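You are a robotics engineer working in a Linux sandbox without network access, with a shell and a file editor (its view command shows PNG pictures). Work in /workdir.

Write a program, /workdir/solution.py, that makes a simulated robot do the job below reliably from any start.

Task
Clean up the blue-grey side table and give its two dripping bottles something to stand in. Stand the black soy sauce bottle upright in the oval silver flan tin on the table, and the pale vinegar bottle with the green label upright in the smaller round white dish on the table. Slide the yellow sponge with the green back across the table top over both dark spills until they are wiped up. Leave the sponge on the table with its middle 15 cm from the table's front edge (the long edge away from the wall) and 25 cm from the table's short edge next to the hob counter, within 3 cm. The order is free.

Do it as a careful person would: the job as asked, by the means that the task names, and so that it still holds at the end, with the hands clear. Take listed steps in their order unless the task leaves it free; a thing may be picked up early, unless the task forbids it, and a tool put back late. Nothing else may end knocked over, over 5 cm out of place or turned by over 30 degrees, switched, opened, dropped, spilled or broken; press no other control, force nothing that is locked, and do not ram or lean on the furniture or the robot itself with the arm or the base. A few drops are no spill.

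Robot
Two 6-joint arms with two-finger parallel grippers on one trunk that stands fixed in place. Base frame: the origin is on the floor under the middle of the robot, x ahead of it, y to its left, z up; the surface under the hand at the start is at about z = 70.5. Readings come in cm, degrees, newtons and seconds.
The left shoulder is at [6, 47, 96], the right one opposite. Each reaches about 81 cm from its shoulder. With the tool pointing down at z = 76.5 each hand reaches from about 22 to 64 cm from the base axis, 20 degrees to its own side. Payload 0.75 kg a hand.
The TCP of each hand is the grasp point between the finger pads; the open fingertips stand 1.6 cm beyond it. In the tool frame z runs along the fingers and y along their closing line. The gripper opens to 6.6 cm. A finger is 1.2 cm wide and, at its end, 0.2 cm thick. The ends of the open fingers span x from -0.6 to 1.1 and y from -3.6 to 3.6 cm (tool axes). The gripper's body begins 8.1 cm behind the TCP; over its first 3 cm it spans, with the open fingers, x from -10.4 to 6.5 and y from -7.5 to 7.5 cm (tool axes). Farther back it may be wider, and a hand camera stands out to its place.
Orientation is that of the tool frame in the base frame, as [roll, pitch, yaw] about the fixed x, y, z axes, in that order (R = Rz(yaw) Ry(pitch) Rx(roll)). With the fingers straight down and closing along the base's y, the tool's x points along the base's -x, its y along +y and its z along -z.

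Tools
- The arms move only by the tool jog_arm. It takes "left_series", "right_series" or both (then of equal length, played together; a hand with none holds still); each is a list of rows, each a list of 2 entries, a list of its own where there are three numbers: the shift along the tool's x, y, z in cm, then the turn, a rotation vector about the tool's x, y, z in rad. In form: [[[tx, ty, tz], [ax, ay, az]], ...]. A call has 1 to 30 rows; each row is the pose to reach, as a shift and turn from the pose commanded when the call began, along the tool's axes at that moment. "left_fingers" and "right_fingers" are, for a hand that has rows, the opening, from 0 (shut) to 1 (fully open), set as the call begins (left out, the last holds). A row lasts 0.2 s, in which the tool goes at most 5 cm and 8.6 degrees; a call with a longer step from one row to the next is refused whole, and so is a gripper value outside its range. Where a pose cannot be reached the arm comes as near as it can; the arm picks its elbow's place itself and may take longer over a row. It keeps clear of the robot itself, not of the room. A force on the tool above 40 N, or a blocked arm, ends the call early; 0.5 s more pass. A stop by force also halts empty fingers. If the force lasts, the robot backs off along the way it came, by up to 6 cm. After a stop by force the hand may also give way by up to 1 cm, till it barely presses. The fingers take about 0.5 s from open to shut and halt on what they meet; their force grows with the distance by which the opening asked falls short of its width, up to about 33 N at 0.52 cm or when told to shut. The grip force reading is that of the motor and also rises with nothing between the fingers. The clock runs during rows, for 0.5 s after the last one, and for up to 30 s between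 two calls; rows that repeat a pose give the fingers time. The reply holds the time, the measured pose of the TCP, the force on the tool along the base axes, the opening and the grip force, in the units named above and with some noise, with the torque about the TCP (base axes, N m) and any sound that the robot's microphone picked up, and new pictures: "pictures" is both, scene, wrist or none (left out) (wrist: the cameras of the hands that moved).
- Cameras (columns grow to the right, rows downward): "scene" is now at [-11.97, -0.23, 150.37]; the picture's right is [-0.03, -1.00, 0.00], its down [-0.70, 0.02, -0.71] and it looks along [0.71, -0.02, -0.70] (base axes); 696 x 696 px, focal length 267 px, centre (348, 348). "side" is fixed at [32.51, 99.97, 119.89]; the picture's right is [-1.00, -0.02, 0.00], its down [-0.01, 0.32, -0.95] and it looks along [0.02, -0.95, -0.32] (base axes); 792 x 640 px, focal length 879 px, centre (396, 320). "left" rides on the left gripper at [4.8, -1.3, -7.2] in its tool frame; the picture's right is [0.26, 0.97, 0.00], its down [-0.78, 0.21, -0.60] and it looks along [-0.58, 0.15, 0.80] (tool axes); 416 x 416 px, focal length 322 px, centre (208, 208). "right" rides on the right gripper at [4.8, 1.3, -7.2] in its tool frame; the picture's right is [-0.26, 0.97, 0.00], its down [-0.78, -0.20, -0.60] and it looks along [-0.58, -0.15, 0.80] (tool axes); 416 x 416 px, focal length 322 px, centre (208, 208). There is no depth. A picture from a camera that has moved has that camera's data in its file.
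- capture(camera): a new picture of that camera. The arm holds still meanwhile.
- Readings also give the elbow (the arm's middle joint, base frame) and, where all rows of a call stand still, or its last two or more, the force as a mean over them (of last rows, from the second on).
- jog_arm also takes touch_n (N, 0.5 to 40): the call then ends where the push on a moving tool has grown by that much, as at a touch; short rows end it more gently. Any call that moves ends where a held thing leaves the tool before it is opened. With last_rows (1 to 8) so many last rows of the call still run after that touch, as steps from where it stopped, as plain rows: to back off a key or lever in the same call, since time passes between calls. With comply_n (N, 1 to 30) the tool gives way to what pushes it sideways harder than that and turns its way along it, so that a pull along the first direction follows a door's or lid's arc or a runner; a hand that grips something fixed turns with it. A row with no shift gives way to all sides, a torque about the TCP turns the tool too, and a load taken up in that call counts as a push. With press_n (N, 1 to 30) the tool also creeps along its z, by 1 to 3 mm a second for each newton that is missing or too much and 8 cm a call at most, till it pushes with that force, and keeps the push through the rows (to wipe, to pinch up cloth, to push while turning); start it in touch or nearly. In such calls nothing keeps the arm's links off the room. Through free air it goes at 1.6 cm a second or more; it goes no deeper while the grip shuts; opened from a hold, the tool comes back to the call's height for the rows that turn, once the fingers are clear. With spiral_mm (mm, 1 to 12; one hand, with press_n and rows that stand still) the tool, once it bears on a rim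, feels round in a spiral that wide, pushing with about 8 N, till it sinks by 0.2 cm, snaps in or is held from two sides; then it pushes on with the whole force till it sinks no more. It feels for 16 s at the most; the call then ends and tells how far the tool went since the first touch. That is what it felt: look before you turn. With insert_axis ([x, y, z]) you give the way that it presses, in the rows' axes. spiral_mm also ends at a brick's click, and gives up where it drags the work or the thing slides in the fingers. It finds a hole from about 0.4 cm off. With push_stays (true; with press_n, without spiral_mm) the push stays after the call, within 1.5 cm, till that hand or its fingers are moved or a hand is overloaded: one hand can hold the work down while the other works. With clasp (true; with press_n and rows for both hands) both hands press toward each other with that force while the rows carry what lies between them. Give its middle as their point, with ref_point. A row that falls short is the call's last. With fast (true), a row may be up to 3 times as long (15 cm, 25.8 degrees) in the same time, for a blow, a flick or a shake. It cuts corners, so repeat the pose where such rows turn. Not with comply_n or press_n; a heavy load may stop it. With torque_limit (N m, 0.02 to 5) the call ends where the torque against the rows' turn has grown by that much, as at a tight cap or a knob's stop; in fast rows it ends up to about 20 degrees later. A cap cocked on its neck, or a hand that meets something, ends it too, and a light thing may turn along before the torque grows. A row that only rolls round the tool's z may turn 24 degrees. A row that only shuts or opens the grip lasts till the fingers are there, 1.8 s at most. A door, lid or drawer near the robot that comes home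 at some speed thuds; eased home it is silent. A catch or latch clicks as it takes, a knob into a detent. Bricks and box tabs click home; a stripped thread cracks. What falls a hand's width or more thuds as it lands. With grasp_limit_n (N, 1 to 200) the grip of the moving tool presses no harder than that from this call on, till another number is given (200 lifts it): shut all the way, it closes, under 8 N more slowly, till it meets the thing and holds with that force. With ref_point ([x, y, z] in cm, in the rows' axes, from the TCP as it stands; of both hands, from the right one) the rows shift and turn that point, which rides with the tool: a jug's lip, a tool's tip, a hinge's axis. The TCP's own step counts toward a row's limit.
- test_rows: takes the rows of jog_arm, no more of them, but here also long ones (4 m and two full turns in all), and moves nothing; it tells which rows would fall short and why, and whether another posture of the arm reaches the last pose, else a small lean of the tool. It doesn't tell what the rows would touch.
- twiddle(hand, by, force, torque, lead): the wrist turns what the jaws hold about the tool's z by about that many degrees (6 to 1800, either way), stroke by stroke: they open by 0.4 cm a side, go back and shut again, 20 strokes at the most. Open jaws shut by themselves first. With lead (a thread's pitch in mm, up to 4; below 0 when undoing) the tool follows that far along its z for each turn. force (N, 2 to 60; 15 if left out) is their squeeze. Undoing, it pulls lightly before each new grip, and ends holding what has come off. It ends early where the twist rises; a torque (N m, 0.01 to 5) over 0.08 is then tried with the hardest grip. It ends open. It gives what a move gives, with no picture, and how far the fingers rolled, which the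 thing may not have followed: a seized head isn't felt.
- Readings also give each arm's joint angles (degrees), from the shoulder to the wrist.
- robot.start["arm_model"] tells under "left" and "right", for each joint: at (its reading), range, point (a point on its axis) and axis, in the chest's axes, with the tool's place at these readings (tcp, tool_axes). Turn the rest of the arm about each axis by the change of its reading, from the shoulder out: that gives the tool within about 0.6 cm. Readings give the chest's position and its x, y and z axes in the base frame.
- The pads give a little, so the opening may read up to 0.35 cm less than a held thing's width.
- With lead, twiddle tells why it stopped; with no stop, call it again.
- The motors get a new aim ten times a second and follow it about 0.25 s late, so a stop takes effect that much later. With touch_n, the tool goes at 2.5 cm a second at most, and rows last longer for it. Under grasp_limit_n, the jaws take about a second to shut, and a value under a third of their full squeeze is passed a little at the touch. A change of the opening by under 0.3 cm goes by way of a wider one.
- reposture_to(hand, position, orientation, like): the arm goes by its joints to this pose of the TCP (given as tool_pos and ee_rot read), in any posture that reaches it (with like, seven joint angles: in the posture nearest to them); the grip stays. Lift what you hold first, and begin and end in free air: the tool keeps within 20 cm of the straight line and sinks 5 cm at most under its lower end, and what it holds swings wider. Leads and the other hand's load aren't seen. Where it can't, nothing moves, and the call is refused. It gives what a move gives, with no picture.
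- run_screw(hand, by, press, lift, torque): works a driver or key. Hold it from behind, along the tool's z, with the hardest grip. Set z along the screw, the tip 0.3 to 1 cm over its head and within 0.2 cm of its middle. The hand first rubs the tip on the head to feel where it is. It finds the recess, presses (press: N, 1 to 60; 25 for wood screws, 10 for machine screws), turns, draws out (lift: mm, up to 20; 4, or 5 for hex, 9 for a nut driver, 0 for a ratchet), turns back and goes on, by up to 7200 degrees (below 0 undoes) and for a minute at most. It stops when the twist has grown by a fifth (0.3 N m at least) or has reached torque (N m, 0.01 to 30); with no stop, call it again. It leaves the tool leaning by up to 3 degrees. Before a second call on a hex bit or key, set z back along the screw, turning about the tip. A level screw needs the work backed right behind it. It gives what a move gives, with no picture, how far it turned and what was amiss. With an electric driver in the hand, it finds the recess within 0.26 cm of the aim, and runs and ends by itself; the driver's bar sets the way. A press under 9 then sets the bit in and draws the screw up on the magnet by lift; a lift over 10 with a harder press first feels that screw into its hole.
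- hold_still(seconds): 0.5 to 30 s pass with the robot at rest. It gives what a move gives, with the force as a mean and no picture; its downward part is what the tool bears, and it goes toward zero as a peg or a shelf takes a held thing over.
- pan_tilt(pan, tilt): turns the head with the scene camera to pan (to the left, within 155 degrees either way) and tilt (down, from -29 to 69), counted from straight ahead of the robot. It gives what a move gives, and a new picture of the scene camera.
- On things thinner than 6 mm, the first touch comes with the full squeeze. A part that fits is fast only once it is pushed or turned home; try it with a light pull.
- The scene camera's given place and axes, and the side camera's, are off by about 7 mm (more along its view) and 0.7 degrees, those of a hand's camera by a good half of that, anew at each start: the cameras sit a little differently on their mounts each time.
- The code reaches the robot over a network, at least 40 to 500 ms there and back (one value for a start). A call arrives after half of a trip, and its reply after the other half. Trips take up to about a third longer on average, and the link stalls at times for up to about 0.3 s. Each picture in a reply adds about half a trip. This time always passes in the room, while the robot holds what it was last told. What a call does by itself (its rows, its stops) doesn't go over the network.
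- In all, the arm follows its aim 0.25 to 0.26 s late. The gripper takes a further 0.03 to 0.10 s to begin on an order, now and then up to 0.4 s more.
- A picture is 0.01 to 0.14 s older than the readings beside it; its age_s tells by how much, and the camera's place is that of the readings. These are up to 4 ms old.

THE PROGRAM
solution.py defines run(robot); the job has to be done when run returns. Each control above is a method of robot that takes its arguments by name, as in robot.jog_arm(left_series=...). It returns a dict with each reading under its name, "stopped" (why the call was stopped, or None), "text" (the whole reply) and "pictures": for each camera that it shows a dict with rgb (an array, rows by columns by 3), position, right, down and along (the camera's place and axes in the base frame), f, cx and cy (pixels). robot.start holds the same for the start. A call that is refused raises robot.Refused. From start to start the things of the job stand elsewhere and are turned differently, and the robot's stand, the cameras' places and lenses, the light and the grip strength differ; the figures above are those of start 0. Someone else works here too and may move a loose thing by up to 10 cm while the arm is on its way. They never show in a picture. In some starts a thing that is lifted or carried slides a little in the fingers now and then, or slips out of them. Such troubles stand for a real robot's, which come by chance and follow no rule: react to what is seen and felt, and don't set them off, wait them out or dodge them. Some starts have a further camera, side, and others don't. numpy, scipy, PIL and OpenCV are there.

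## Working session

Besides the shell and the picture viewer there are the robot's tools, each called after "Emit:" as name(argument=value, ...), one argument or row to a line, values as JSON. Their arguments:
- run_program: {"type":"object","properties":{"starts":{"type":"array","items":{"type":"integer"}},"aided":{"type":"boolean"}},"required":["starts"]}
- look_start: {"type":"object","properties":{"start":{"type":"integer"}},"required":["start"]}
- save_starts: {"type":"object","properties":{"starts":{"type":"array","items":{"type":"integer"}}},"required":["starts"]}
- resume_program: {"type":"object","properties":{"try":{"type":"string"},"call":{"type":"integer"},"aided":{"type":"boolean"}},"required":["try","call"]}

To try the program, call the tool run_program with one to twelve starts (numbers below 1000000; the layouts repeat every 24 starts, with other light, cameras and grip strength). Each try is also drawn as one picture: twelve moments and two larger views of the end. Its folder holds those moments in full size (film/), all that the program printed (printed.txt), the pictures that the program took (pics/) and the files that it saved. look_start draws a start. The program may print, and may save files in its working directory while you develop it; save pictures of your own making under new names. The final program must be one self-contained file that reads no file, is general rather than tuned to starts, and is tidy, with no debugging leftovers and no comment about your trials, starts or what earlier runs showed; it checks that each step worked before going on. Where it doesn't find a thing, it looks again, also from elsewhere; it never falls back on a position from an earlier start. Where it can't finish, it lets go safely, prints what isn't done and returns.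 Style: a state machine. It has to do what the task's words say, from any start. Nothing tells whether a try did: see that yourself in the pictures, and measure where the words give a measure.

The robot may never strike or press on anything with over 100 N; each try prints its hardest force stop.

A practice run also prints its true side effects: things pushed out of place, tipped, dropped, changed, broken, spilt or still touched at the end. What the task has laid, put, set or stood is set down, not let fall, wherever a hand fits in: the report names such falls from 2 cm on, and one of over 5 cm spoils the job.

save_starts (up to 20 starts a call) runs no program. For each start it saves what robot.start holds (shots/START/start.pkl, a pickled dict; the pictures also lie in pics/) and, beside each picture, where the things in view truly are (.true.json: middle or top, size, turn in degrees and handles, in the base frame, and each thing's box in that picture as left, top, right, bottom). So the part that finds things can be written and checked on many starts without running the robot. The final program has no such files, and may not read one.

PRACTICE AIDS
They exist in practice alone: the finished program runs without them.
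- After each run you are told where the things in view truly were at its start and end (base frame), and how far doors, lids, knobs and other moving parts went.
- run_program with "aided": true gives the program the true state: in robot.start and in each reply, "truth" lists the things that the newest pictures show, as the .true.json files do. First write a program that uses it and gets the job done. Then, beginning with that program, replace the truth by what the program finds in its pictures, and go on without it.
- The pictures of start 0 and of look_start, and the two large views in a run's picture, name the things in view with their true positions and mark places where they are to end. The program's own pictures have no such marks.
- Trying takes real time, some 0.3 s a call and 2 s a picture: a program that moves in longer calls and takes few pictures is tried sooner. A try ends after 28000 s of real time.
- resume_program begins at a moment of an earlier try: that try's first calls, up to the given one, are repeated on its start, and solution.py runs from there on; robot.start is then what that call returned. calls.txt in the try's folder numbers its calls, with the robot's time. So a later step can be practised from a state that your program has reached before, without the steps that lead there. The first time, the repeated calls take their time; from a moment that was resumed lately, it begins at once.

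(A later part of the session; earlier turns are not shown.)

View /workdir/v/a.png

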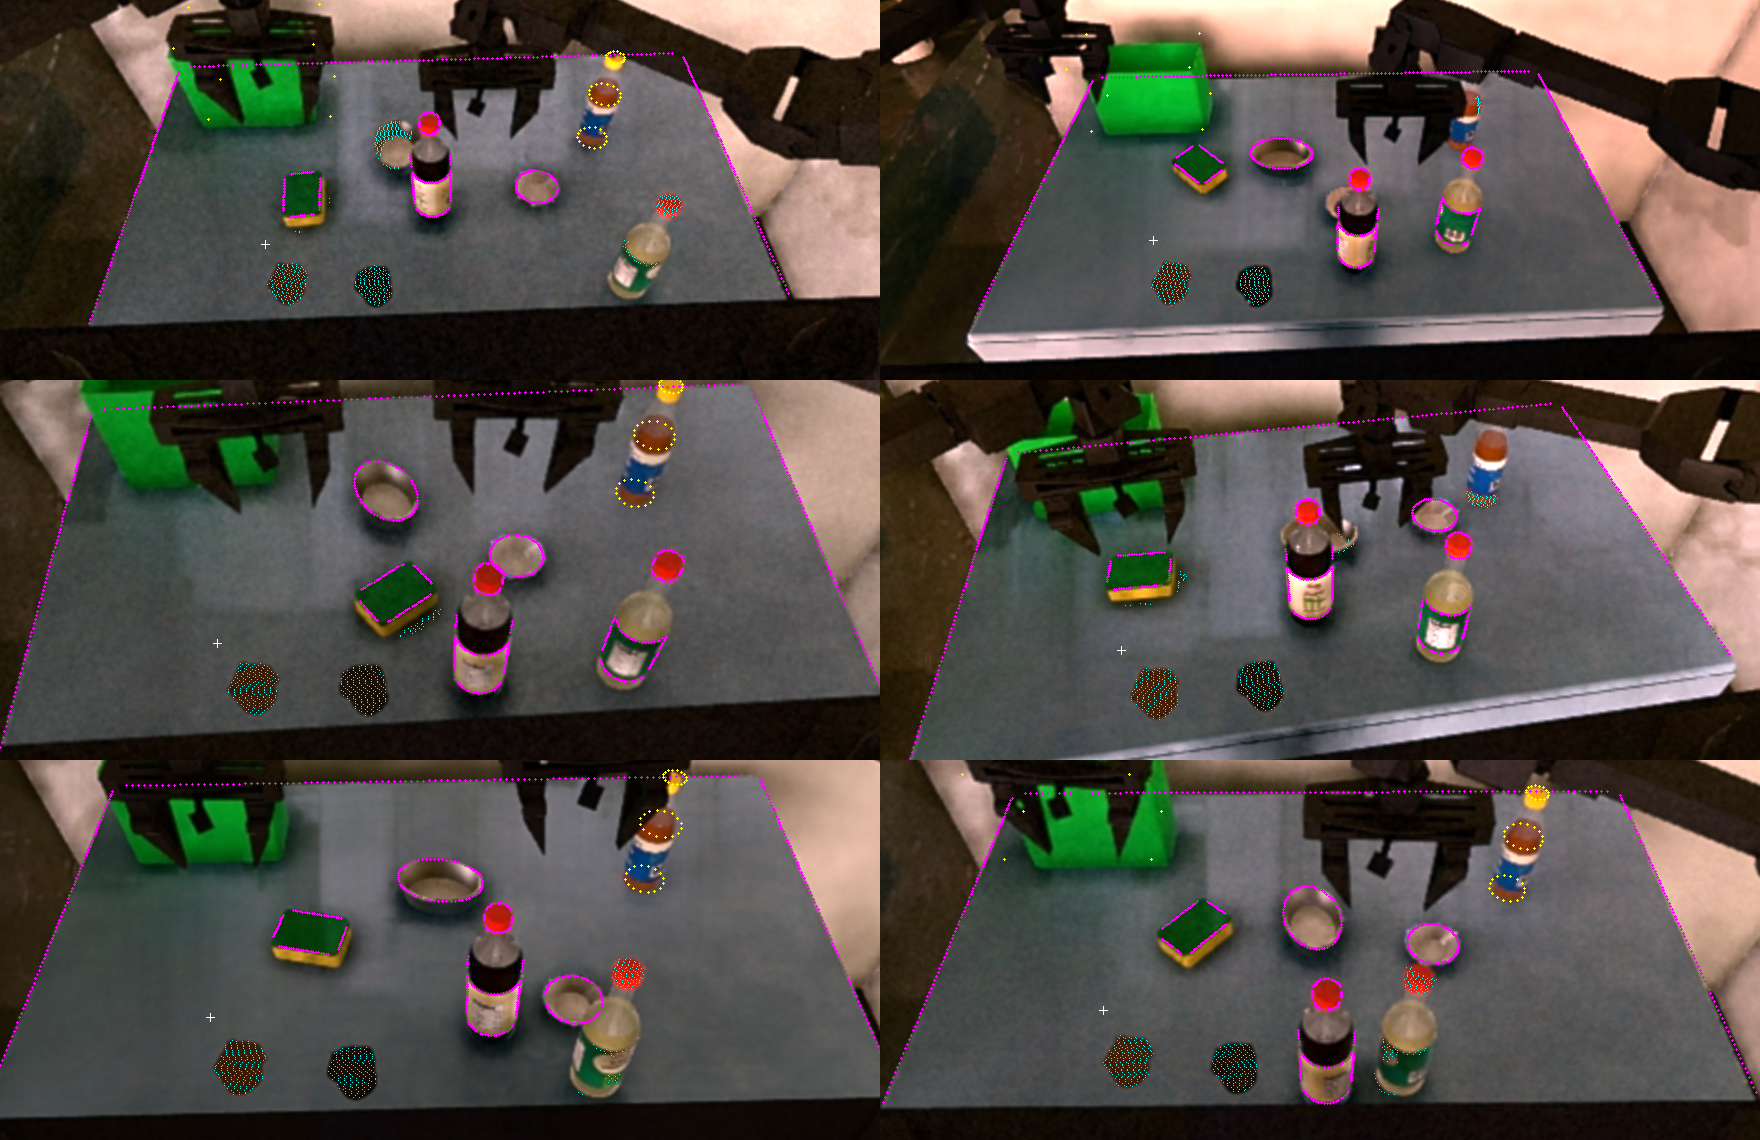

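```bash
cd /workdir; ls; ls parts dev runs shots; wc -l parts/*; cat parts/00_head.py parts/10_view.py
```

```text
dev
parts
pics
runs
shots
solution.py
start0
v
dev:
build.sh
common.py
exp_base.py
kin0.py
mont.py
sol.py
t1.py
t2.py
t3.py
t4.py
t5.py
t6.py
t7.py
t8.py
t9.py

parts:
00_head.py
10_view.py
20_outlines.py
30_table.py

runs:
002_start0

shots:
0
1
10
11
12
13
14
15
16
17
18
19
2
3
4
5
6
7
8
9
  106 parts/00_head.py
  196 parts/10_view.py
   76 parts/20_outlines.py
  241 parts/30_table.py
  619 total
"""Stand two bottles in their vessels, wipe up the spills and leave the sponge at its mark.

The scene camera finds everything on the table and guides a bottle's foot into its vessel;
the hand cameras guide the grasps. Lengths are in cm and angles in degrees, in the base frame.
"""
from collections import Counter, namedtuple
from dataclasses import dataclass, field
from enum import Enum, auto
from functools import partial
from itertools import product

import cv2
import numpy as np
from scipy.spatial.transform import Rotation

TABLE_Z = 70.5
TABLE_DEPTH, TABLE_LENGTH, TABLE_BEVEL = 62.0, 110.0, 0.35
MARK_FROM_FRONT, MARK_FROM_HOB_SIDE = 15.0, 25.0
DECK_FRONT, DECK_TOP = 18.5, 83.0

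BOTTLE_RADIUS, BOTTLE_HEIGHT = 3.1, 22.0
CAP_RADIUS, CAP_HEIGHT = 1.45, 1.5
CAP_LEVEL = BOTTLE_HEIGHT - CAP_HEIGHT / 2
LABEL_LOW, LABEL_HIGH = 2.6, 11.5
SPONGE_LENGTH, SPONGE_WIDTH, SPONGE_HEIGHT = 9.0, 6.0, 3.2
SPONGE_PAD_LEVEL = 2.5
SPARE_BOTTLE_RADIUS, SPARE_BOTTLE_HEIGHT = 2.8, 19.0
CADDY_DEPTH, CADDY_LENGTH, CADDY_HEIGHT = 10.0, 22.0, 17.0

Vessel = namedtuple("Vessel", "half_length half_width height seat")
VESSELS = {"tin": Vessel(6.15, 4.08, 3.55, 0.4), "dish": Vessel(3.65, 3.65, 2.3, 1.0)}
VESSEL_OF = {"soy": "tin", "vinegar": "dish"}
HANDS = ("left", "right")
UP = np.array([0.0, 0.0, 1.0])


# ---------------------------------------------------------------- geometry

def norm(v):
    return np.linalg.norm(v, axis=-1)


def unit(v):
    return v / np.maximum(norm(v), 1e-9)[..., None]


def turn(vector):
    """The rotation matrix of a rotation vector given in degrees."""
    return Rotation.from_rotvec(vector, degrees=True).as_matrix()


def turn_vector(rot):
    return Rotation.from_matrix(rot).as_rotvec(degrees=True)


def heading(v):
    return float(np.degrees(np.arctan2(v[1], v[0])))


def lean_of(axis):
    return float(np.degrees(np.arccos(np.clip(axis[2], -1, 1))))


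def wrap(angle, period=360.0):
    return (angle + period / 2) % period - period / 2


def at_height(point, z):
    return np.array([point[0], point[1], z], float)


def ellipse(a, b, z, count=48, middle=0.0, half_arc=180.0):
    t = np.radians(middle + half_arc * np.linspace(-1, 1, count, endpoint=half_arc < 180))
    return np.stack([a * np.cos(t), b * np.sin(t), np.full(count, float(z))], 1)


def box(half_x, half_y, levels):
    signs = ((1, 1), (1, -1), (-1, -1), (-1, 1))
    return np.array([[i * half_x, j * half_y, z] for z in levels for i, j in signs], float)


@dataclass
class Pose:
    pos: np.ndarray
    rot: np.ndarray = field(default_factory=lambda: np.eye(3))

    def world(self, points):
        return self.pos + np.asarray(points, float) @ self.rot.T

    def local(self, points):
        return (np.asarray(points, float) - self.pos) @ self.rot

    def shifted(self, shift):
        return Pose(self.pos + shift, self.rot)

    def inverse(self):
        return Pose(-self.pos @ self.rot, self.rot.T)

    def __matmul__(self, other):
        return Pose(self.world(other.pos), self.rot @ other.rot)

    @property
    def yaw(self):
        return heading(self.rot[:, 0])


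# ---------------------------------------------------------------- pictures and outline fitting

TONES = {
    "light": (1 / 3, 1 / 3, 1 / 3),
    "dark": (-1 / 3, -1 / 3, -1 / 3),
    "warm": (1, 0, -1),
    "cool": (-1, 0, 1),
    "red": (1, -1, 0),
    "green": (-1, 1, 0),
    "yellow": (0.5, 0.5, -1),
}

# A curve on a thing across which a tone rises by at least `contrast` toward the point(s) `inner`.
Edge = namedtuple("Edge", "tone contrast points inner")
# `seen` is the share of the outline that is in view, `support` the share of that which fits.
Fit = namedtuple("Fit", "pose seen support")


def sample(image, pixels, mode=cv2.INTER_LINEAR):
    grid = np.asarray(pixels, np.float32).reshape(len(pixels), -1, 2)
    values = cv2.remap(image, grid[..., 0], grid[..., 1], mode, borderMode=cv2.BORDER_REPLICATE)
    return values.reshape(np.shape(pixels)[:-1] + image.shape[2:])


def grow(mask, pixels):
    kernel = cv2.getStructuringElement(cv2.MORPH_ELLIPSE, (2 * pixels + 1, 2 * pixels + 1))
    return cv2.dilate(mask.astype(np.uint8), kernel) > 0


def blobs(mask, least):
    """The pixels (column, row) of each connected patch, the largest first."""
    count, labels, stats, _ = cv2.connectedComponentsWithStats(mask.astype(np.uint8), connectivity=4)
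    areas = stats[:, cv2.CC_STAT_AREA]
    order = sorted((i for i in range(1, count) if areas[i] >= least), key=lambda i: -areas[i])
    return [np.argwhere(labels == i)[:, ::-1].astype(float) for i in order]


class View:
    """A picture with its camera; its colours are scaled so that the table top is (1, 1, 1)."""

    def __init__(self, picture, camera=None, white=None):
        self.camera = camera or self.given_camera(picture)
        self.focal = picture["f"]
        self.centre = np.array([picture["cx"], picture["cy"]]) - 0.5
        raw = cv2.GaussianBlur(np.asarray(picture["rgb"], np.float32), (0, 0), 0.6)
        self.shape = raw.shape[:2]
        self.rgb = raw / np.float32(self.table_colour(raw) if white is None else white)
        self.tones = {name: self.rgb @ np.float32(mix) for name, mix in TONES.items()}

    @staticmethod
    def given_camera(picture):
        axes = np.array([picture["right"], picture["down"], picture["along"]], float).T
        return Pose(np.array(picture["position"], float), Rotation.from_matrix(axes).as_matrix())

    def table_colour(self, raw):
        grid = np.array([[x, y, TABLE_Z] for x in range(32, 78, 2) for y in range(-40, 41, 2)])
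        pixels = self.project(grid)
        pixels = pixels[self.inside(pixels)]
        colours = sample(raw, pixels) if len(pixels) > 20 else raw[::8, ::8].reshape(-1, 3)
        lit = colours[:, 2] >= 0.6 * np.percentile(colours[:, 2], 75)
        return np.maximum(np.median(colours[lit], 0), 5)

    def project(self, points):
        p = self.camera.local(points)
        return self.centre + self.focal * p[..., :2] / np.maximum(p[..., 2:], 1e-3)

    def rays(self, pixels):
        flat = (np.asarray(pixels) - self.centre) / self.focal
        return np.concatenate([flat, np.ones_like(flat[..., :1])], -1) @ self.camera.rot.T

    def on_level(self, pixels, z):
        rays = self.rays(pixels)
        return self.camera.pos + rays * (z - self.camera.pos[2]) / np.minimum(rays[..., 2:], -1e-3)

    def scale(self, point):
        """Pixels per cm at a point."""
        return self.focal / max(self.camera.local(point)[2], 1.0)

    def inside(self, pixels, border=3):
        return np.all((pixels >= border) & (pixels <= np.array(self.shape[::-1]) - 1 - border), -1)

    def cover(self, *bodies):
        """The mask of the pixels that convex bodies, each given by its points, cover."""
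        mask = np.zeros(self.shape, np.uint8)
        for points in bodies:
            points = points[self.camera.local(points)[:, 2] > 1]
            if len(points) > 2:
                hull = cv2.convexHull(np.int32(np.round(self.project(points) * 8)))
                cv2.fillConvexPoly(mask, hull, 1, shift=3)
        return mask > 0

    def cover_balls(self, centres, radii):
        mask = np.zeros(self.shape, np.uint8)
        for centre, radius in zip(centres, radii):
            if self.camera.local(centre)[2] > radius + 5:
                column, row = np.round(self.project(centre))
                cv2.circle(mask, (int(column), int(row)), int(radius * self.scale(centre) + 2), 1, -1)
        return mask > 0

    def colour(self, name):
        r, g, b = np.moveaxis(self.rgb, -1, 0)
        if name == "red":
            return (r > 3.3 * g) & (r > 3.3 * b) & (r > 0.45)
        if name == "green":
            return (g > 1.7 * r) & (g > 1.3 * b) & (g > 0.3)
        if name == "pad green":
            return self.colour("green") & (g < 1.45)
        if name == "yellow":
            return (g > 2.3 * b) & (r > g) & (r < 2 * g) & (g > 0.55)
        if name == "black":
            return np.maximum(np.maximum(r / 1.35, g), b) < 0.55
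        raise ValueError(name)


def freedom(shift, tilt=(0, 0, 0), pivot=(0, 0, 0)):
    """The ways in which a pose may shift, or turn about a point `pivot` away, each at its likely size."""
    moves = np.diag(np.concatenate([shift, tilt]).astype(float))
    moves[:, :3] += np.cross(pivot, np.radians(moves[:, 3:]))
    return moves[moves.any(1)]


def trace(view, outline, pose, hidden):
    """Per edge: the edge, its visible points, their pixels and inward normals; and the share seen."""
    traced, total = [], 0
    for edge in outline(pose.local(view.camera.pos)):
        pixels = view.project(pose.world(edge.points))
        normals = unit(np.gradient(pixels, axis=0)[:, ::-1] * [1, -1])
        normals *= np.sign(np.sum(normals * (view.project(pose.world(edge.inner)) - pixels), 1))[:, None]
        keep = view.inside(pixels)
        if hidden is not None:
            keep &= sample(hidden.view(np.uint8), pixels, cv2.INTER_NEAREST) == 0
        total += len(keep)
        if keep.any():
            traced.append((edge, edge.points[keep], pixels[keep], normals[keep]))
    return traced, sum(len(t[1]) for t in traced) / max(total, 1)


def rise(view, edge, pixels, normals):
    """How much the edge's tone rises across these pixels, in units of its least contrast."""
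    tone, step = view.tones[edge.tone], normals[:, None]
    ahead, behind = (sample(tone, pixels + s * step, cv2.INTER_CUBIC) for s in (1, -1))
    return (ahead - behind) / edge.contrast


def best_shift(view, traced, reach):
    steps = np.arange(-np.ceil(reach), np.ceil(reach) + 1)
    shifts = np.stack(np.meshgrid(steps, steps), -1).reshape(-1, 2)
    score = sum(np.tanh(np.maximum(rise(view, edge, pixels[:, None] + shifts, normals), 0) / 3).sum(0)
                for edge, _, pixels, normals in traced)
    return shifts[np.argmax(score * (1 - 0.1 * (norm(shifts) / reach) ** 2))]


def match_edges(view, traced, shift, reach):
    """The outline's points for which an edge lies near, with that edge's pixel and normal."""
    steps = np.arange(-reach, reach + 0.1, 0.25)
    matches = []
    for edge, points, pixels, normals in traced:
        strength = rise(view, edge, (pixels + shift)[:, None] + steps[:, None] * normals[:, None], normals)
        peak = np.argmax(strength * (1 - 0.3 * (steps / reach) ** 2), 1)
        top = strength[np.arange(len(peak)), peak]
        weight = np.maximum(strength - 0.6 * top[:, None], 0) * (np.abs(steps - steps[peak, None]) < 1.6)
        offset = weight @ steps / np.maximum(weight.sum(1), 1e-9)
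        found = top > 1
        matches.append((points[found], (pixels + shift + offset[:, None] * normals)[found], normals[found]))
    return [np.concatenate(part) for part in zip(*matches)]


def fit_outline(view, outline, pose, moves, search=0, reaches=(3, 2, 2), hidden=None, slack=1.0):
    """Move a pose, within `moves`, until its outline lies on the picture's edges."""
    used, seen, support = np.zeros(len(moves)), 0.0, 0.0
    for reach in reaches:
        traced, seen = trace(view, outline, pose, hidden)
        if not traced:
            return Fit(pose, 0.0, 0.0)
        shift, search = best_shift(view, traced, search) if search else 0, 0
        points, targets, normals = match_edges(view, traced, shift, reach)
        if len(points) < 5:
            return Fit(pose, seen, 0.0)
        for tolerance in (50.0, reach, reach / 2, slack / 2):
            world = pose.world(points)
            pixels = view.project(world)
            miss = np.sum(normals * (targets - pixels), 1)
            flow = moves[:, None, :3] + np.cross(np.radians(moves[:, None, 3:]), world - pose.pos)
            slope = np.sum(normals * (view.project(world + 1e-3 * flow) - pixels), -1) / 1e-3
            weighted = slope / (1 + (miss / tolerance) ** 2) / slack ** 2
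            step = np.linalg.solve(weighted @ slope.T + np.eye(len(moves)), weighted @ miss - used)
            used += step
            pose = Pose(pose.pos + step @ moves[:, :3], turn(step @ moves[:, 3:]) @ pose.rot)
        support = np.sum(np.abs(miss) < slack) / sum(len(t[1]) for t in traced)
    return Fit(pose, seen, float(support))


def best_fit(fits):
    return max(fits, key=lambda fit: fit.seen * (fit.support - 0.4), default=Fit(None, 0.0, 0.0))
```

```bash
cd /workdir; cat parts/20_outlines.py parts/30_table.py
```

```text
# ---------------------------------------------------------------- outlines, as seen from `eye`

def table_outline(eye):
    a, b, c, d = box(TABLE_DEPTH / 2 - TABLE_BEVEL, TABLE_LENGTH / 2 - TABLE_BEVEL, [0])
    middle = np.zeros(3)
    return [Edge("cool", 0.08, np.linspace(a, b, 110)[2:-2], middle),
            Edge("cool", 0.1, np.linspace(b, c, 90)[2:-2], middle),
            Edge("light", 0.12, np.linspace(d, a, 90)[2:-2], middle)]


def flanks(eye, tone, contrast, radius, low, high, count):
    """The two side lines of an upright cylinder."""
    half_arc = np.degrees(np.arccos(min(radius / norm(eye[:2]), 1.0)))
    axis = np.linspace(low, high, count)[:, None] * UP
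    return [Edge(tone, contrast, axis + side, axis) for side in ellipse(radius, radius, 0, 2, heading(eye), half_arc)]


def bottle_outline(name, eye):
    def band(tone, contrast, level, side):
        points = ellipse(BOTTLE_RADIUS, BOTTLE_RADIUS, level, 20, heading(eye), 62)
        return Edge(tone, contrast, points, points + 0.2 * side * UP)

    if name == "soy":
        return [band("light", 0.3, LABEL_LOW, 1), band("light", 0.3, LABEL_HIGH, -1),
                *flanks(eye, "warm", 0.2, BOTTLE_RADIUS, LABEL_LOW + 0.5, LABEL_HIGH - 1, 16),
                *flanks(eye, "dark", 0.15, BOTTLE_RADIUS, LABEL_HIGH + 0.8, 14.5, 5)]
    return [band("green", 0.25, LABEL_LOW, 1), band("green", 0.25, LABEL_HIGH, -1),
            *flanks(eye, "green", 0.2, BOTTLE_RADIUS, LABEL_LOW + 0.5, LABEL_HIGH - 1, 16)]


def cap_outline(level, eye):
    """The red cap, its middle `level` above the origin."""
    edges = flanks(eye, "red", 0.15, CAP_RADIUS, level - 0.5, level + 0.5, 8)
    half_arc = np.degrees(np.arccos(min(CAP_RADIUS / norm(eye[:2]), 1.0)))
    for side in (-1, 1):
        z = level + side * CAP_HEIGHT / 2
        face_shows = side * (eye[2] - z) > 0
        arc = (heading(eye) + 180, 160 - half_arc) if face_shows else (heading(eye), max(half_arc - 20, 5))
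        edges.append(Edge("red", 0.15, ellipse(CAP_RADIUS - 0.04, CAP_RADIUS - 0.04, z, 14, *arc), level * UP))
    return edges


def capped_bottle_outline(name, eye):
    return bottle_outline(name, eye) + cap_outline(CAP_LEVEL, eye)


def vessel_outline(name, eye):
    vessel = VESSELS[name]
    return [Edge("warm", 0.1, ellipse(*vessel[:3], 64), vessel.height * UP)]


def sponge_outline(eye):
    corners = box(SPONGE_LENGTH / 2, SPONGE_WIDTH / 2, [0])
    edges = []
    for a, b in zip(corners, np.roll(corners, 1, 0)):
        side = np.linspace(a, b, int(3 * norm(a - b)))[3:-3]
        middle = (a + b) / 2
        level = SPONGE_PAD_LEVEL if (eye - middle) @ middle > 0 else SPONGE_HEIGHT - 0.1
        edges.append(Edge("green", 0.1, side + level * UP, SPONGE_HEIGHT * UP))
    return edges


def finger_corners(side):
    """An open finger's outline in the tool frame: up its pad, across its tip, down its back."""
    return np.array([[-0.65, 3.35, -2.4], [-0.05, 3.35, 1.6], [1.05, 3.35, 1.6], [1.13, 4.68, -0.23]]) * [1, side, 1]


def finger_outline(eye):
    edges = []
    for side in (-1, 1):
        corners = finger_corners(side)
        for a, b, count in zip(corners, corners[1:], (40, 16, 28)):
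            edges.append(Edge("dark", 0.12, np.linspace(a, b, count)[2:-2], corners.mean(0)))
    return edges


# ---------------------------------------------------------------- what is on the table

CELL = 0.5


def top_down_grid(pose, half_x, half_y, cell=CELL):
    xs, ys = np.meshgrid(np.arange(-half_x, half_x + 0.01, cell), np.arange(-half_y, half_y + 0.01, cell), indexing="ij")
    return pose.world(np.stack([xs, ys, 0 * xs], -1))


def overhead(view, image, grid):
    return sample(image.astype(np.float32), view.project(grid))


def locate_table(picture):
    """The table's pose and the scene camera's corrected pose, or None."""
    view = View(picture)
    light = view.tones["light"]
    plain = (light > 0.6) & (light < 1.7) & (np.abs(view.tones["warm"]) < 0.2 * light)
    guesses = []
    for yaw in range(-24, 25, 4):
        grid = top_down_grid(Pose(np.array([60.0, 0.0, TABLE_Z]), turn(yaw * UP)), 65, 95, 1.0)
        top = overhead(view, plain, grid) * view.inside(view.project(grid))
        kernel = np.pad(np.ones((int(TABLE_DEPTH) + 1, int(TABLE_LENGTH) - 1), np.float32), 4, constant_values=-1)
        kernel[8:-8, 8:-8] = kernel[:8] = 0
        score = cv2.filter2D(top, -1, kernel, borderType=cv2.BORDER_CONSTANT)
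        guesses.append((score.max(), Pose(grid[np.unravel_index(score.argmax(), score.shape)], turn(yaw * UP))))
    pose = max(guesses, key=lambda guess: guess[0])[1]
    hidden = grow(view.colour("green"), 3)
    sliding = freedom([5, 5, 0], [0, 0, 5])
    pose = fit_outline(view, table_outline, pose, sliding, 0, (8, 6), hidden, 3).pose
    square_on = abs(pose.yaw) < 2.0
    if square_on:
        pose, sliding = Pose(pose.pos), sliding[:2]
    camera_play = freedom([0, 0, 0.5], [0.4, 0.4, 0.5 * square_on], view.camera.pos - pose.pos)
    fit = fit_outline(view, table_outline, pose, np.vstack([sliding, camera_play]), 0, (7, 4, 2, 2), hidden)
    if fit.seen < 0.6 or fit.support < 0.55:
        return None
    camera = Pose(np.zeros(3), pose.rot if square_on else turn(fit.pose.yaw * UP)) @ fit.pose.inverse() @ view.camera
    middle = at_height(view.camera.pos - camera.pos, TABLE_Z)
    return Pose(middle, camera.rot @ view.camera.rot.T @ fit.pose.rot), camera.shifted(middle)


def bodies_of(name, pose):
    """A thing as convex bodies, each given by its points."""
    def round_body(*rings):
        return pose.world(np.vstack([ellipse(radius, radius, z, 16) for radius, z in rings]))

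    if name in VESSEL_OF:
        shoulder = 15.2 if name == "soy" else 12.7
        return [round_body((BOTTLE_RADIUS, 0), (BOTTLE_RADIUS, shoulder), (1.3, shoulder + 3.3)),
                round_body((CAP_RADIUS, shoulder), (CAP_RADIUS, BOTTLE_HEIGHT))]
    if name == "spare bottle":
        return [round_body((SPARE_BOTTLE_RADIUS, 0), (SPARE_BOTTLE_RADIUS, 11), (1.5, SPARE_BOTTLE_HEIGHT))]
    if name in VESSELS:
        a, b, height, _ = VESSELS[name]
        return [pose.world(np.vstack([ellipse(a + 0.2, b + 0.2, height, 24), ellipse(a - 0.5, b - 0.5, 0, 24)]))]
    if name == "sponge":
        return [pose.world(box(SPONGE_LENGTH / 2, SPONGE_WIDTH / 2, [0, SPONGE_HEIGHT]))]
    return [pose.world(box(CADDY_DEPTH / 2 + 1, CADDY_LENGTH / 2 + 1, [0, CADDY_HEIGHT]))]


def posts_of(name, pose):
    """A thing as upright cylinders: rows of x, y, top and radius."""
    if name in VESSEL_OF:
        posts = [(0, 0, 5, BOTTLE_RADIUS), (0, 0, 17, BOTTLE_RADIUS), (0, 0, BOTTLE_HEIGHT, CAP_RADIUS + 0.2)]
    elif name == "spare bottle":
        posts = [(0, 0, 14, SPARE_BOTTLE_RADIUS), (0, 0, SPARE_BOTTLE_HEIGHT, 2.0)]
    elif name in VESSELS:
        a, b, height, _ = VESSELS[name]
        posts = [(x, 0, height, b + 0.1) for x in {b - a, 0, a - b}]
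    elif name == "sponge":
        posts = [(x, y, SPONGE_HEIGHT, 1.8) for x in (-3, 0, 3) for y in (-1.5, 1.5)]
    else:
        posts = [(x, y, CADDY_HEIGHT, 3.2) for x in (-2.5, 2.5) for y in np.linspace(-8.5, 8.5, 5)]
    posts = np.array(posts, float)
    return np.column_stack([pose.world(posts[:, :3]), posts[:, 3]])


class Table:
    """The table and the latest knowledge of what stands on it."""

    def __init__(self, pose, camera):
        self.pose, self.camera = pose, camera
        self.grid = top_down_grid(pose, TABLE_DEPTH / 2, TABLE_LENGTH / 2)
        self.things = {}
        self.well_seen = set()
        self.spills = []

    @property
    def mark(self):
        return self.pose.world([MARK_FROM_FRONT - TABLE_DEPTH / 2, TABLE_LENGTH / 2 - MARK_FROM_HOB_SIDE, 0])

    def inset(self, points):
        """How far points lie inside the table's edges."""
        return np.min([TABLE_DEPTH / 2, TABLE_LENGTH / 2] - np.abs(self.pose.local(points)[..., :2]), -1)

    def posts(self, *without):
        posts = [posts_of(name, pose) for name, pose in self.things.items() if name not in without]
        return np.vstack(posts + [np.empty((0, 4))])

    def covered(self, view, *names):
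        bodies = [body for name in names if name in self.things for body in bodies_of(name, self.things[name])]
        return grow(view.cover(*bodies), 2)

    def holds(self, vessel, bottle):
        if vessel not in self.things or bottle not in self.things:
            return False
        foot = self.things[vessel].local(self.things[bottle].pos)
        return bool(norm(foot[:2] / (np.array(VESSELS[vessel][:2]) - BOTTLE_RADIUS + 1.2)) < 1)

    def survey(self, view, hidden, held=None):
        """Bring everything up to date but the held thing; `hidden` masks the robot."""
        self.find_clutter(view)
        for name in VESSEL_OF:
            if name != held:
                self.find_bottle(view, name, hidden)
        hidden = hidden | self.covered(view, *VESSEL_OF, "spare bottle")
        if held != "sponge":
            self.find_sponge(view, hidden)
        hidden = hidden | self.covered(view, "sponge")
        self.find_vessels(view, hidden, held)
        self.find_spills(view, hidden | self.covered(view, *VESSELS, "caddy"))

    def record(self, name, fit, view, outline, hidden):
        """Take a good fit; without one, keep the last place only while it is out of sight."""
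        if fit.support > 0.55 and fit.seen > 0.3:
            self.things[name] = fit.pose
        elif name in self.things and trace(view, outline, self.things[name], hidden)[1] > 0.6:
            del self.things[name]

    def find_clutter(self, view):
        for pixels in blobs(view.colour("yellow"), 15):
            cap = view.on_level(pixels.mean(0), TABLE_Z + SPARE_BOTTLE_HEIGHT - 0.8)
            label = view.project(at_height(cap, TABLE_Z) + np.linspace(1, 8, 12)[:, None] * UP)
            if self.inset(cap) > 0 and np.sum(sample(view.tones["cool"], label) > 0.5) >= 3:
                self.things["spare bottle"] = Pose(at_height(cap, TABLE_Z))
        for pixels in blobs(view.colour("green") & ~view.colour("pad green"), 600)[:1]:
            points = self.pose.local(view.on_level(pixels, TABLE_Z))
            front = np.percentile(points[:, 0], 1)
            ends = np.percentile(points[points[:, 0] < front + 3, 1], [2, 98])
            if ends[1] - ends[0] > 0.75 * CADDY_LENGTH or "caddy" not in self.things:
                self.things["caddy"] = self.pose @ Pose(np.array([front + CADDY_DEPTH / 2 - 1, ends.mean(), 0]))

    def find_bottle(self, view, name, hidden):
        guesses = [self.things[name]] if name in self.things else []
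        for pixels in blobs(view.colour("red"), 15)[:6]:
            cap = view.on_level(pixels.mean(0), TABLE_Z + CAP_LEVEL)
            if self.inset(cap) > -2:
                guesses.append(Pose(at_height(cap, TABLE_Z)))
        fits = []
        for guess in guesses:
            near = [key for key in VESSELS if key in self.things and norm((guess.pos - self.things[key].pos)[:2]) < 4.5]
            pose = Pose(at_height(guess.pos, TABLE_Z + sum(VESSELS[key].seat for key in near)))
            in_front = [other for other in (*VESSEL_OF, "spare bottle") if other != name and other in self.things
                        and view.scale(self.things[other].pos) > 1.02 * view.scale(pose.pos)]
            mask = hidden | self.covered(view, *in_front)
            moves = freedom([2, 2, 0], [3, 3, 0] if near else [0.3, 0.3, 0], CAP_LEVEL * UP)
            pose = fit_outline(view, partial(capped_bottle_outline, name), pose, moves, 0, (6, 4, 2, 2), mask).pose
            label = fit_outline(view, partial(bottle_outline, name), pose, freedom([0.05] * 3), 0, (2,), mask)
            fits.append(label._replace(pose=pose))
        self.record(name, best_fit(fits), view, partial(bottle_outline, name), hidden)

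    def placements(self, view, likeness, hidden, height, half_sizes, power):
        """The likeliest poses of a flat top face: an ellipse for power 2, boxier for more."""
        grid = self.grid + height * UP
        valid = (1 - overhead(view, hidden, grid)) * view.inside(view.project(grid))
        valid *= self.inset(view.on_level(view.project(grid), TABLE_Z)) > 0.7
        like = overhead(view, likeness, grid) * valid
        yaws = range(0, 180, 15) if half_sizes[0] != half_sizes[1] else [0]
        scores = []
        for yaw in yaws:
            cells = np.abs(top_down_grid(Pose(np.zeros(3), turn(-yaw * UP)), 8, 8)[..., :2])
            face, around = (np.float32(np.sum((cells / np.add(half_sizes, rim)) ** power, -1) < 1) for rim in (0, 1.2))
            scores.append(cv2.filter2D(like, -1, 3 * face - around, borderType=cv2.BORDER_CONSTANT)
                          - cv2.filter2D(valid, -1, face, borderType=cv2.BORDER_CONSTANT))
        scores, poses = np.array(scores) * CELL ** 2, []
        while scores.max() > 8 and len(poses) < 3:
            k, i, j = np.unravel_index(scores.argmax(), scores.shape)
            poses.append(Pose(self.grid[i, j], self.pose.rot @ turn(yaws[k] * UP)))
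            scores[:, norm(self.grid - self.grid[i, j]) < 7] = 0
        return poses

    def find_sponge(self, view, hidden):
        sizes = (SPONGE_LENGTH / 2, SPONGE_WIDTH / 2)
        guesses = self.placements(view, view.colour("pad green"), hidden, SPONGE_HEIGHT - 0.3, sizes, 8)
        moves = freedom([1, 1, 0], [0, 0, 10])
        fit = best_fit(fit_outline(view, sponge_outline, pose, moves, hidden=hidden) for pose in guesses)
        self.record("sponge", fit, view, sponge_outline, hidden)

    def vessel_options(self, view, name, hidden, held):
        """The places where a vessel may be, each with a score; the fit is None for 'nowhere'."""
        vessel, outline = VESSELS[name], partial(vessel_outline, name)
        moves = freedom([1, 1, 0], [0, 0, 10 * (name == "tin")])
        standing = [bottle for bottle in VESSEL_OF if bottle != held and bottle in self.things]
        warm = np.clip(view.tones["warm"] / 0.3, 0, 1) * (view.rgb[..., 2] > 0.42)
        options = [(0.0, None)]
        guesses = self.placements(view, warm, hidden, vessel.height, vessel[:2], 2)
        if name in self.things:
            guesses.append(self.things[name])
            seen = trace(view, outline, self.things[name], hidden)[1]
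            if seen < 0.25 or any(self.holds(name, bottle) for bottle in standing):
                options.append((0.01, Fit(self.things[name], 0.0, 0.0)))
        for guess in guesses:
            fit = fit_outline(view, outline, guess, moves, hidden=hidden)
            empty = all(norm((fit.pose.pos - self.things[bottle].pos)[:2]) > 5.8 for bottle in standing)
            if empty and fit.support > 0.7 and fit.seen > 0.2:
                options.append((fit.seen * (fit.support - 0.6) + 0.05 * self.unmoved(name, fit.pose), fit))
        return options

    def unmoved(self, name, pose):
        return name in self.things and norm(pose.pos - self.things[name].pos) < 0.5

    def find_vessels(self, view, hidden, held):
        pairs = product(*(self.vessel_options(view, name, hidden, held) for name in VESSELS))
        apart = [(a + b, (tin, dish)) for (a, tin), (b, dish) in pairs
                 if tin is None or dish is None or norm(tin.pose.pos - dish.pose.pos) > 6.5]
        for name, fit in zip(VESSELS, max(apart, key=lambda pair: pair[0])[1]):
            if fit is None:
                self.things.pop(name, None)
                self.well_seen.discard(name)
            elif fit.seen > 0.75:
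                self.things[name] = fit.pose
                self.well_seen.add(name)
            elif not self.unmoved(name, fit.pose):
                self.things[name] = fit.pose
                self.well_seen.discard(name)

    def find_spills(self, view, hidden):
        """Patches that are darker and browner than the table around them; shadows are bluer."""
        grid = top_down_grid(self.pose, TABLE_DEPTH / 2 - 1, TABLE_LENGTH / 2 - 2, CELL / 2)
        rgb = overhead(view, view.rgb, grid)
        around = cv2.medianBlur(np.uint8(np.clip(rgb * 100, 0, 255)), 61) / 100
        red, _, blue = np.moveaxis(rgb / np.maximum(around, 0.75), -1, 0)
        stained = (blue < 0.72) & (red > 1.1 * blue + 0.03)
        behind_deck = np.mean(overhead(view, view.colour("black"), grid), 1) > 0.35
        stained &= ~grow(behind_deck[:, None], 3) & (overhead(view, hidden, grid) == 0)
        stained &= view.inside(view.project(grid))
        self.spills = [grid[cells[:, 1].astype(int), cells[:, 0].astype(int)] for cells in blobs(stained, 5)]
```

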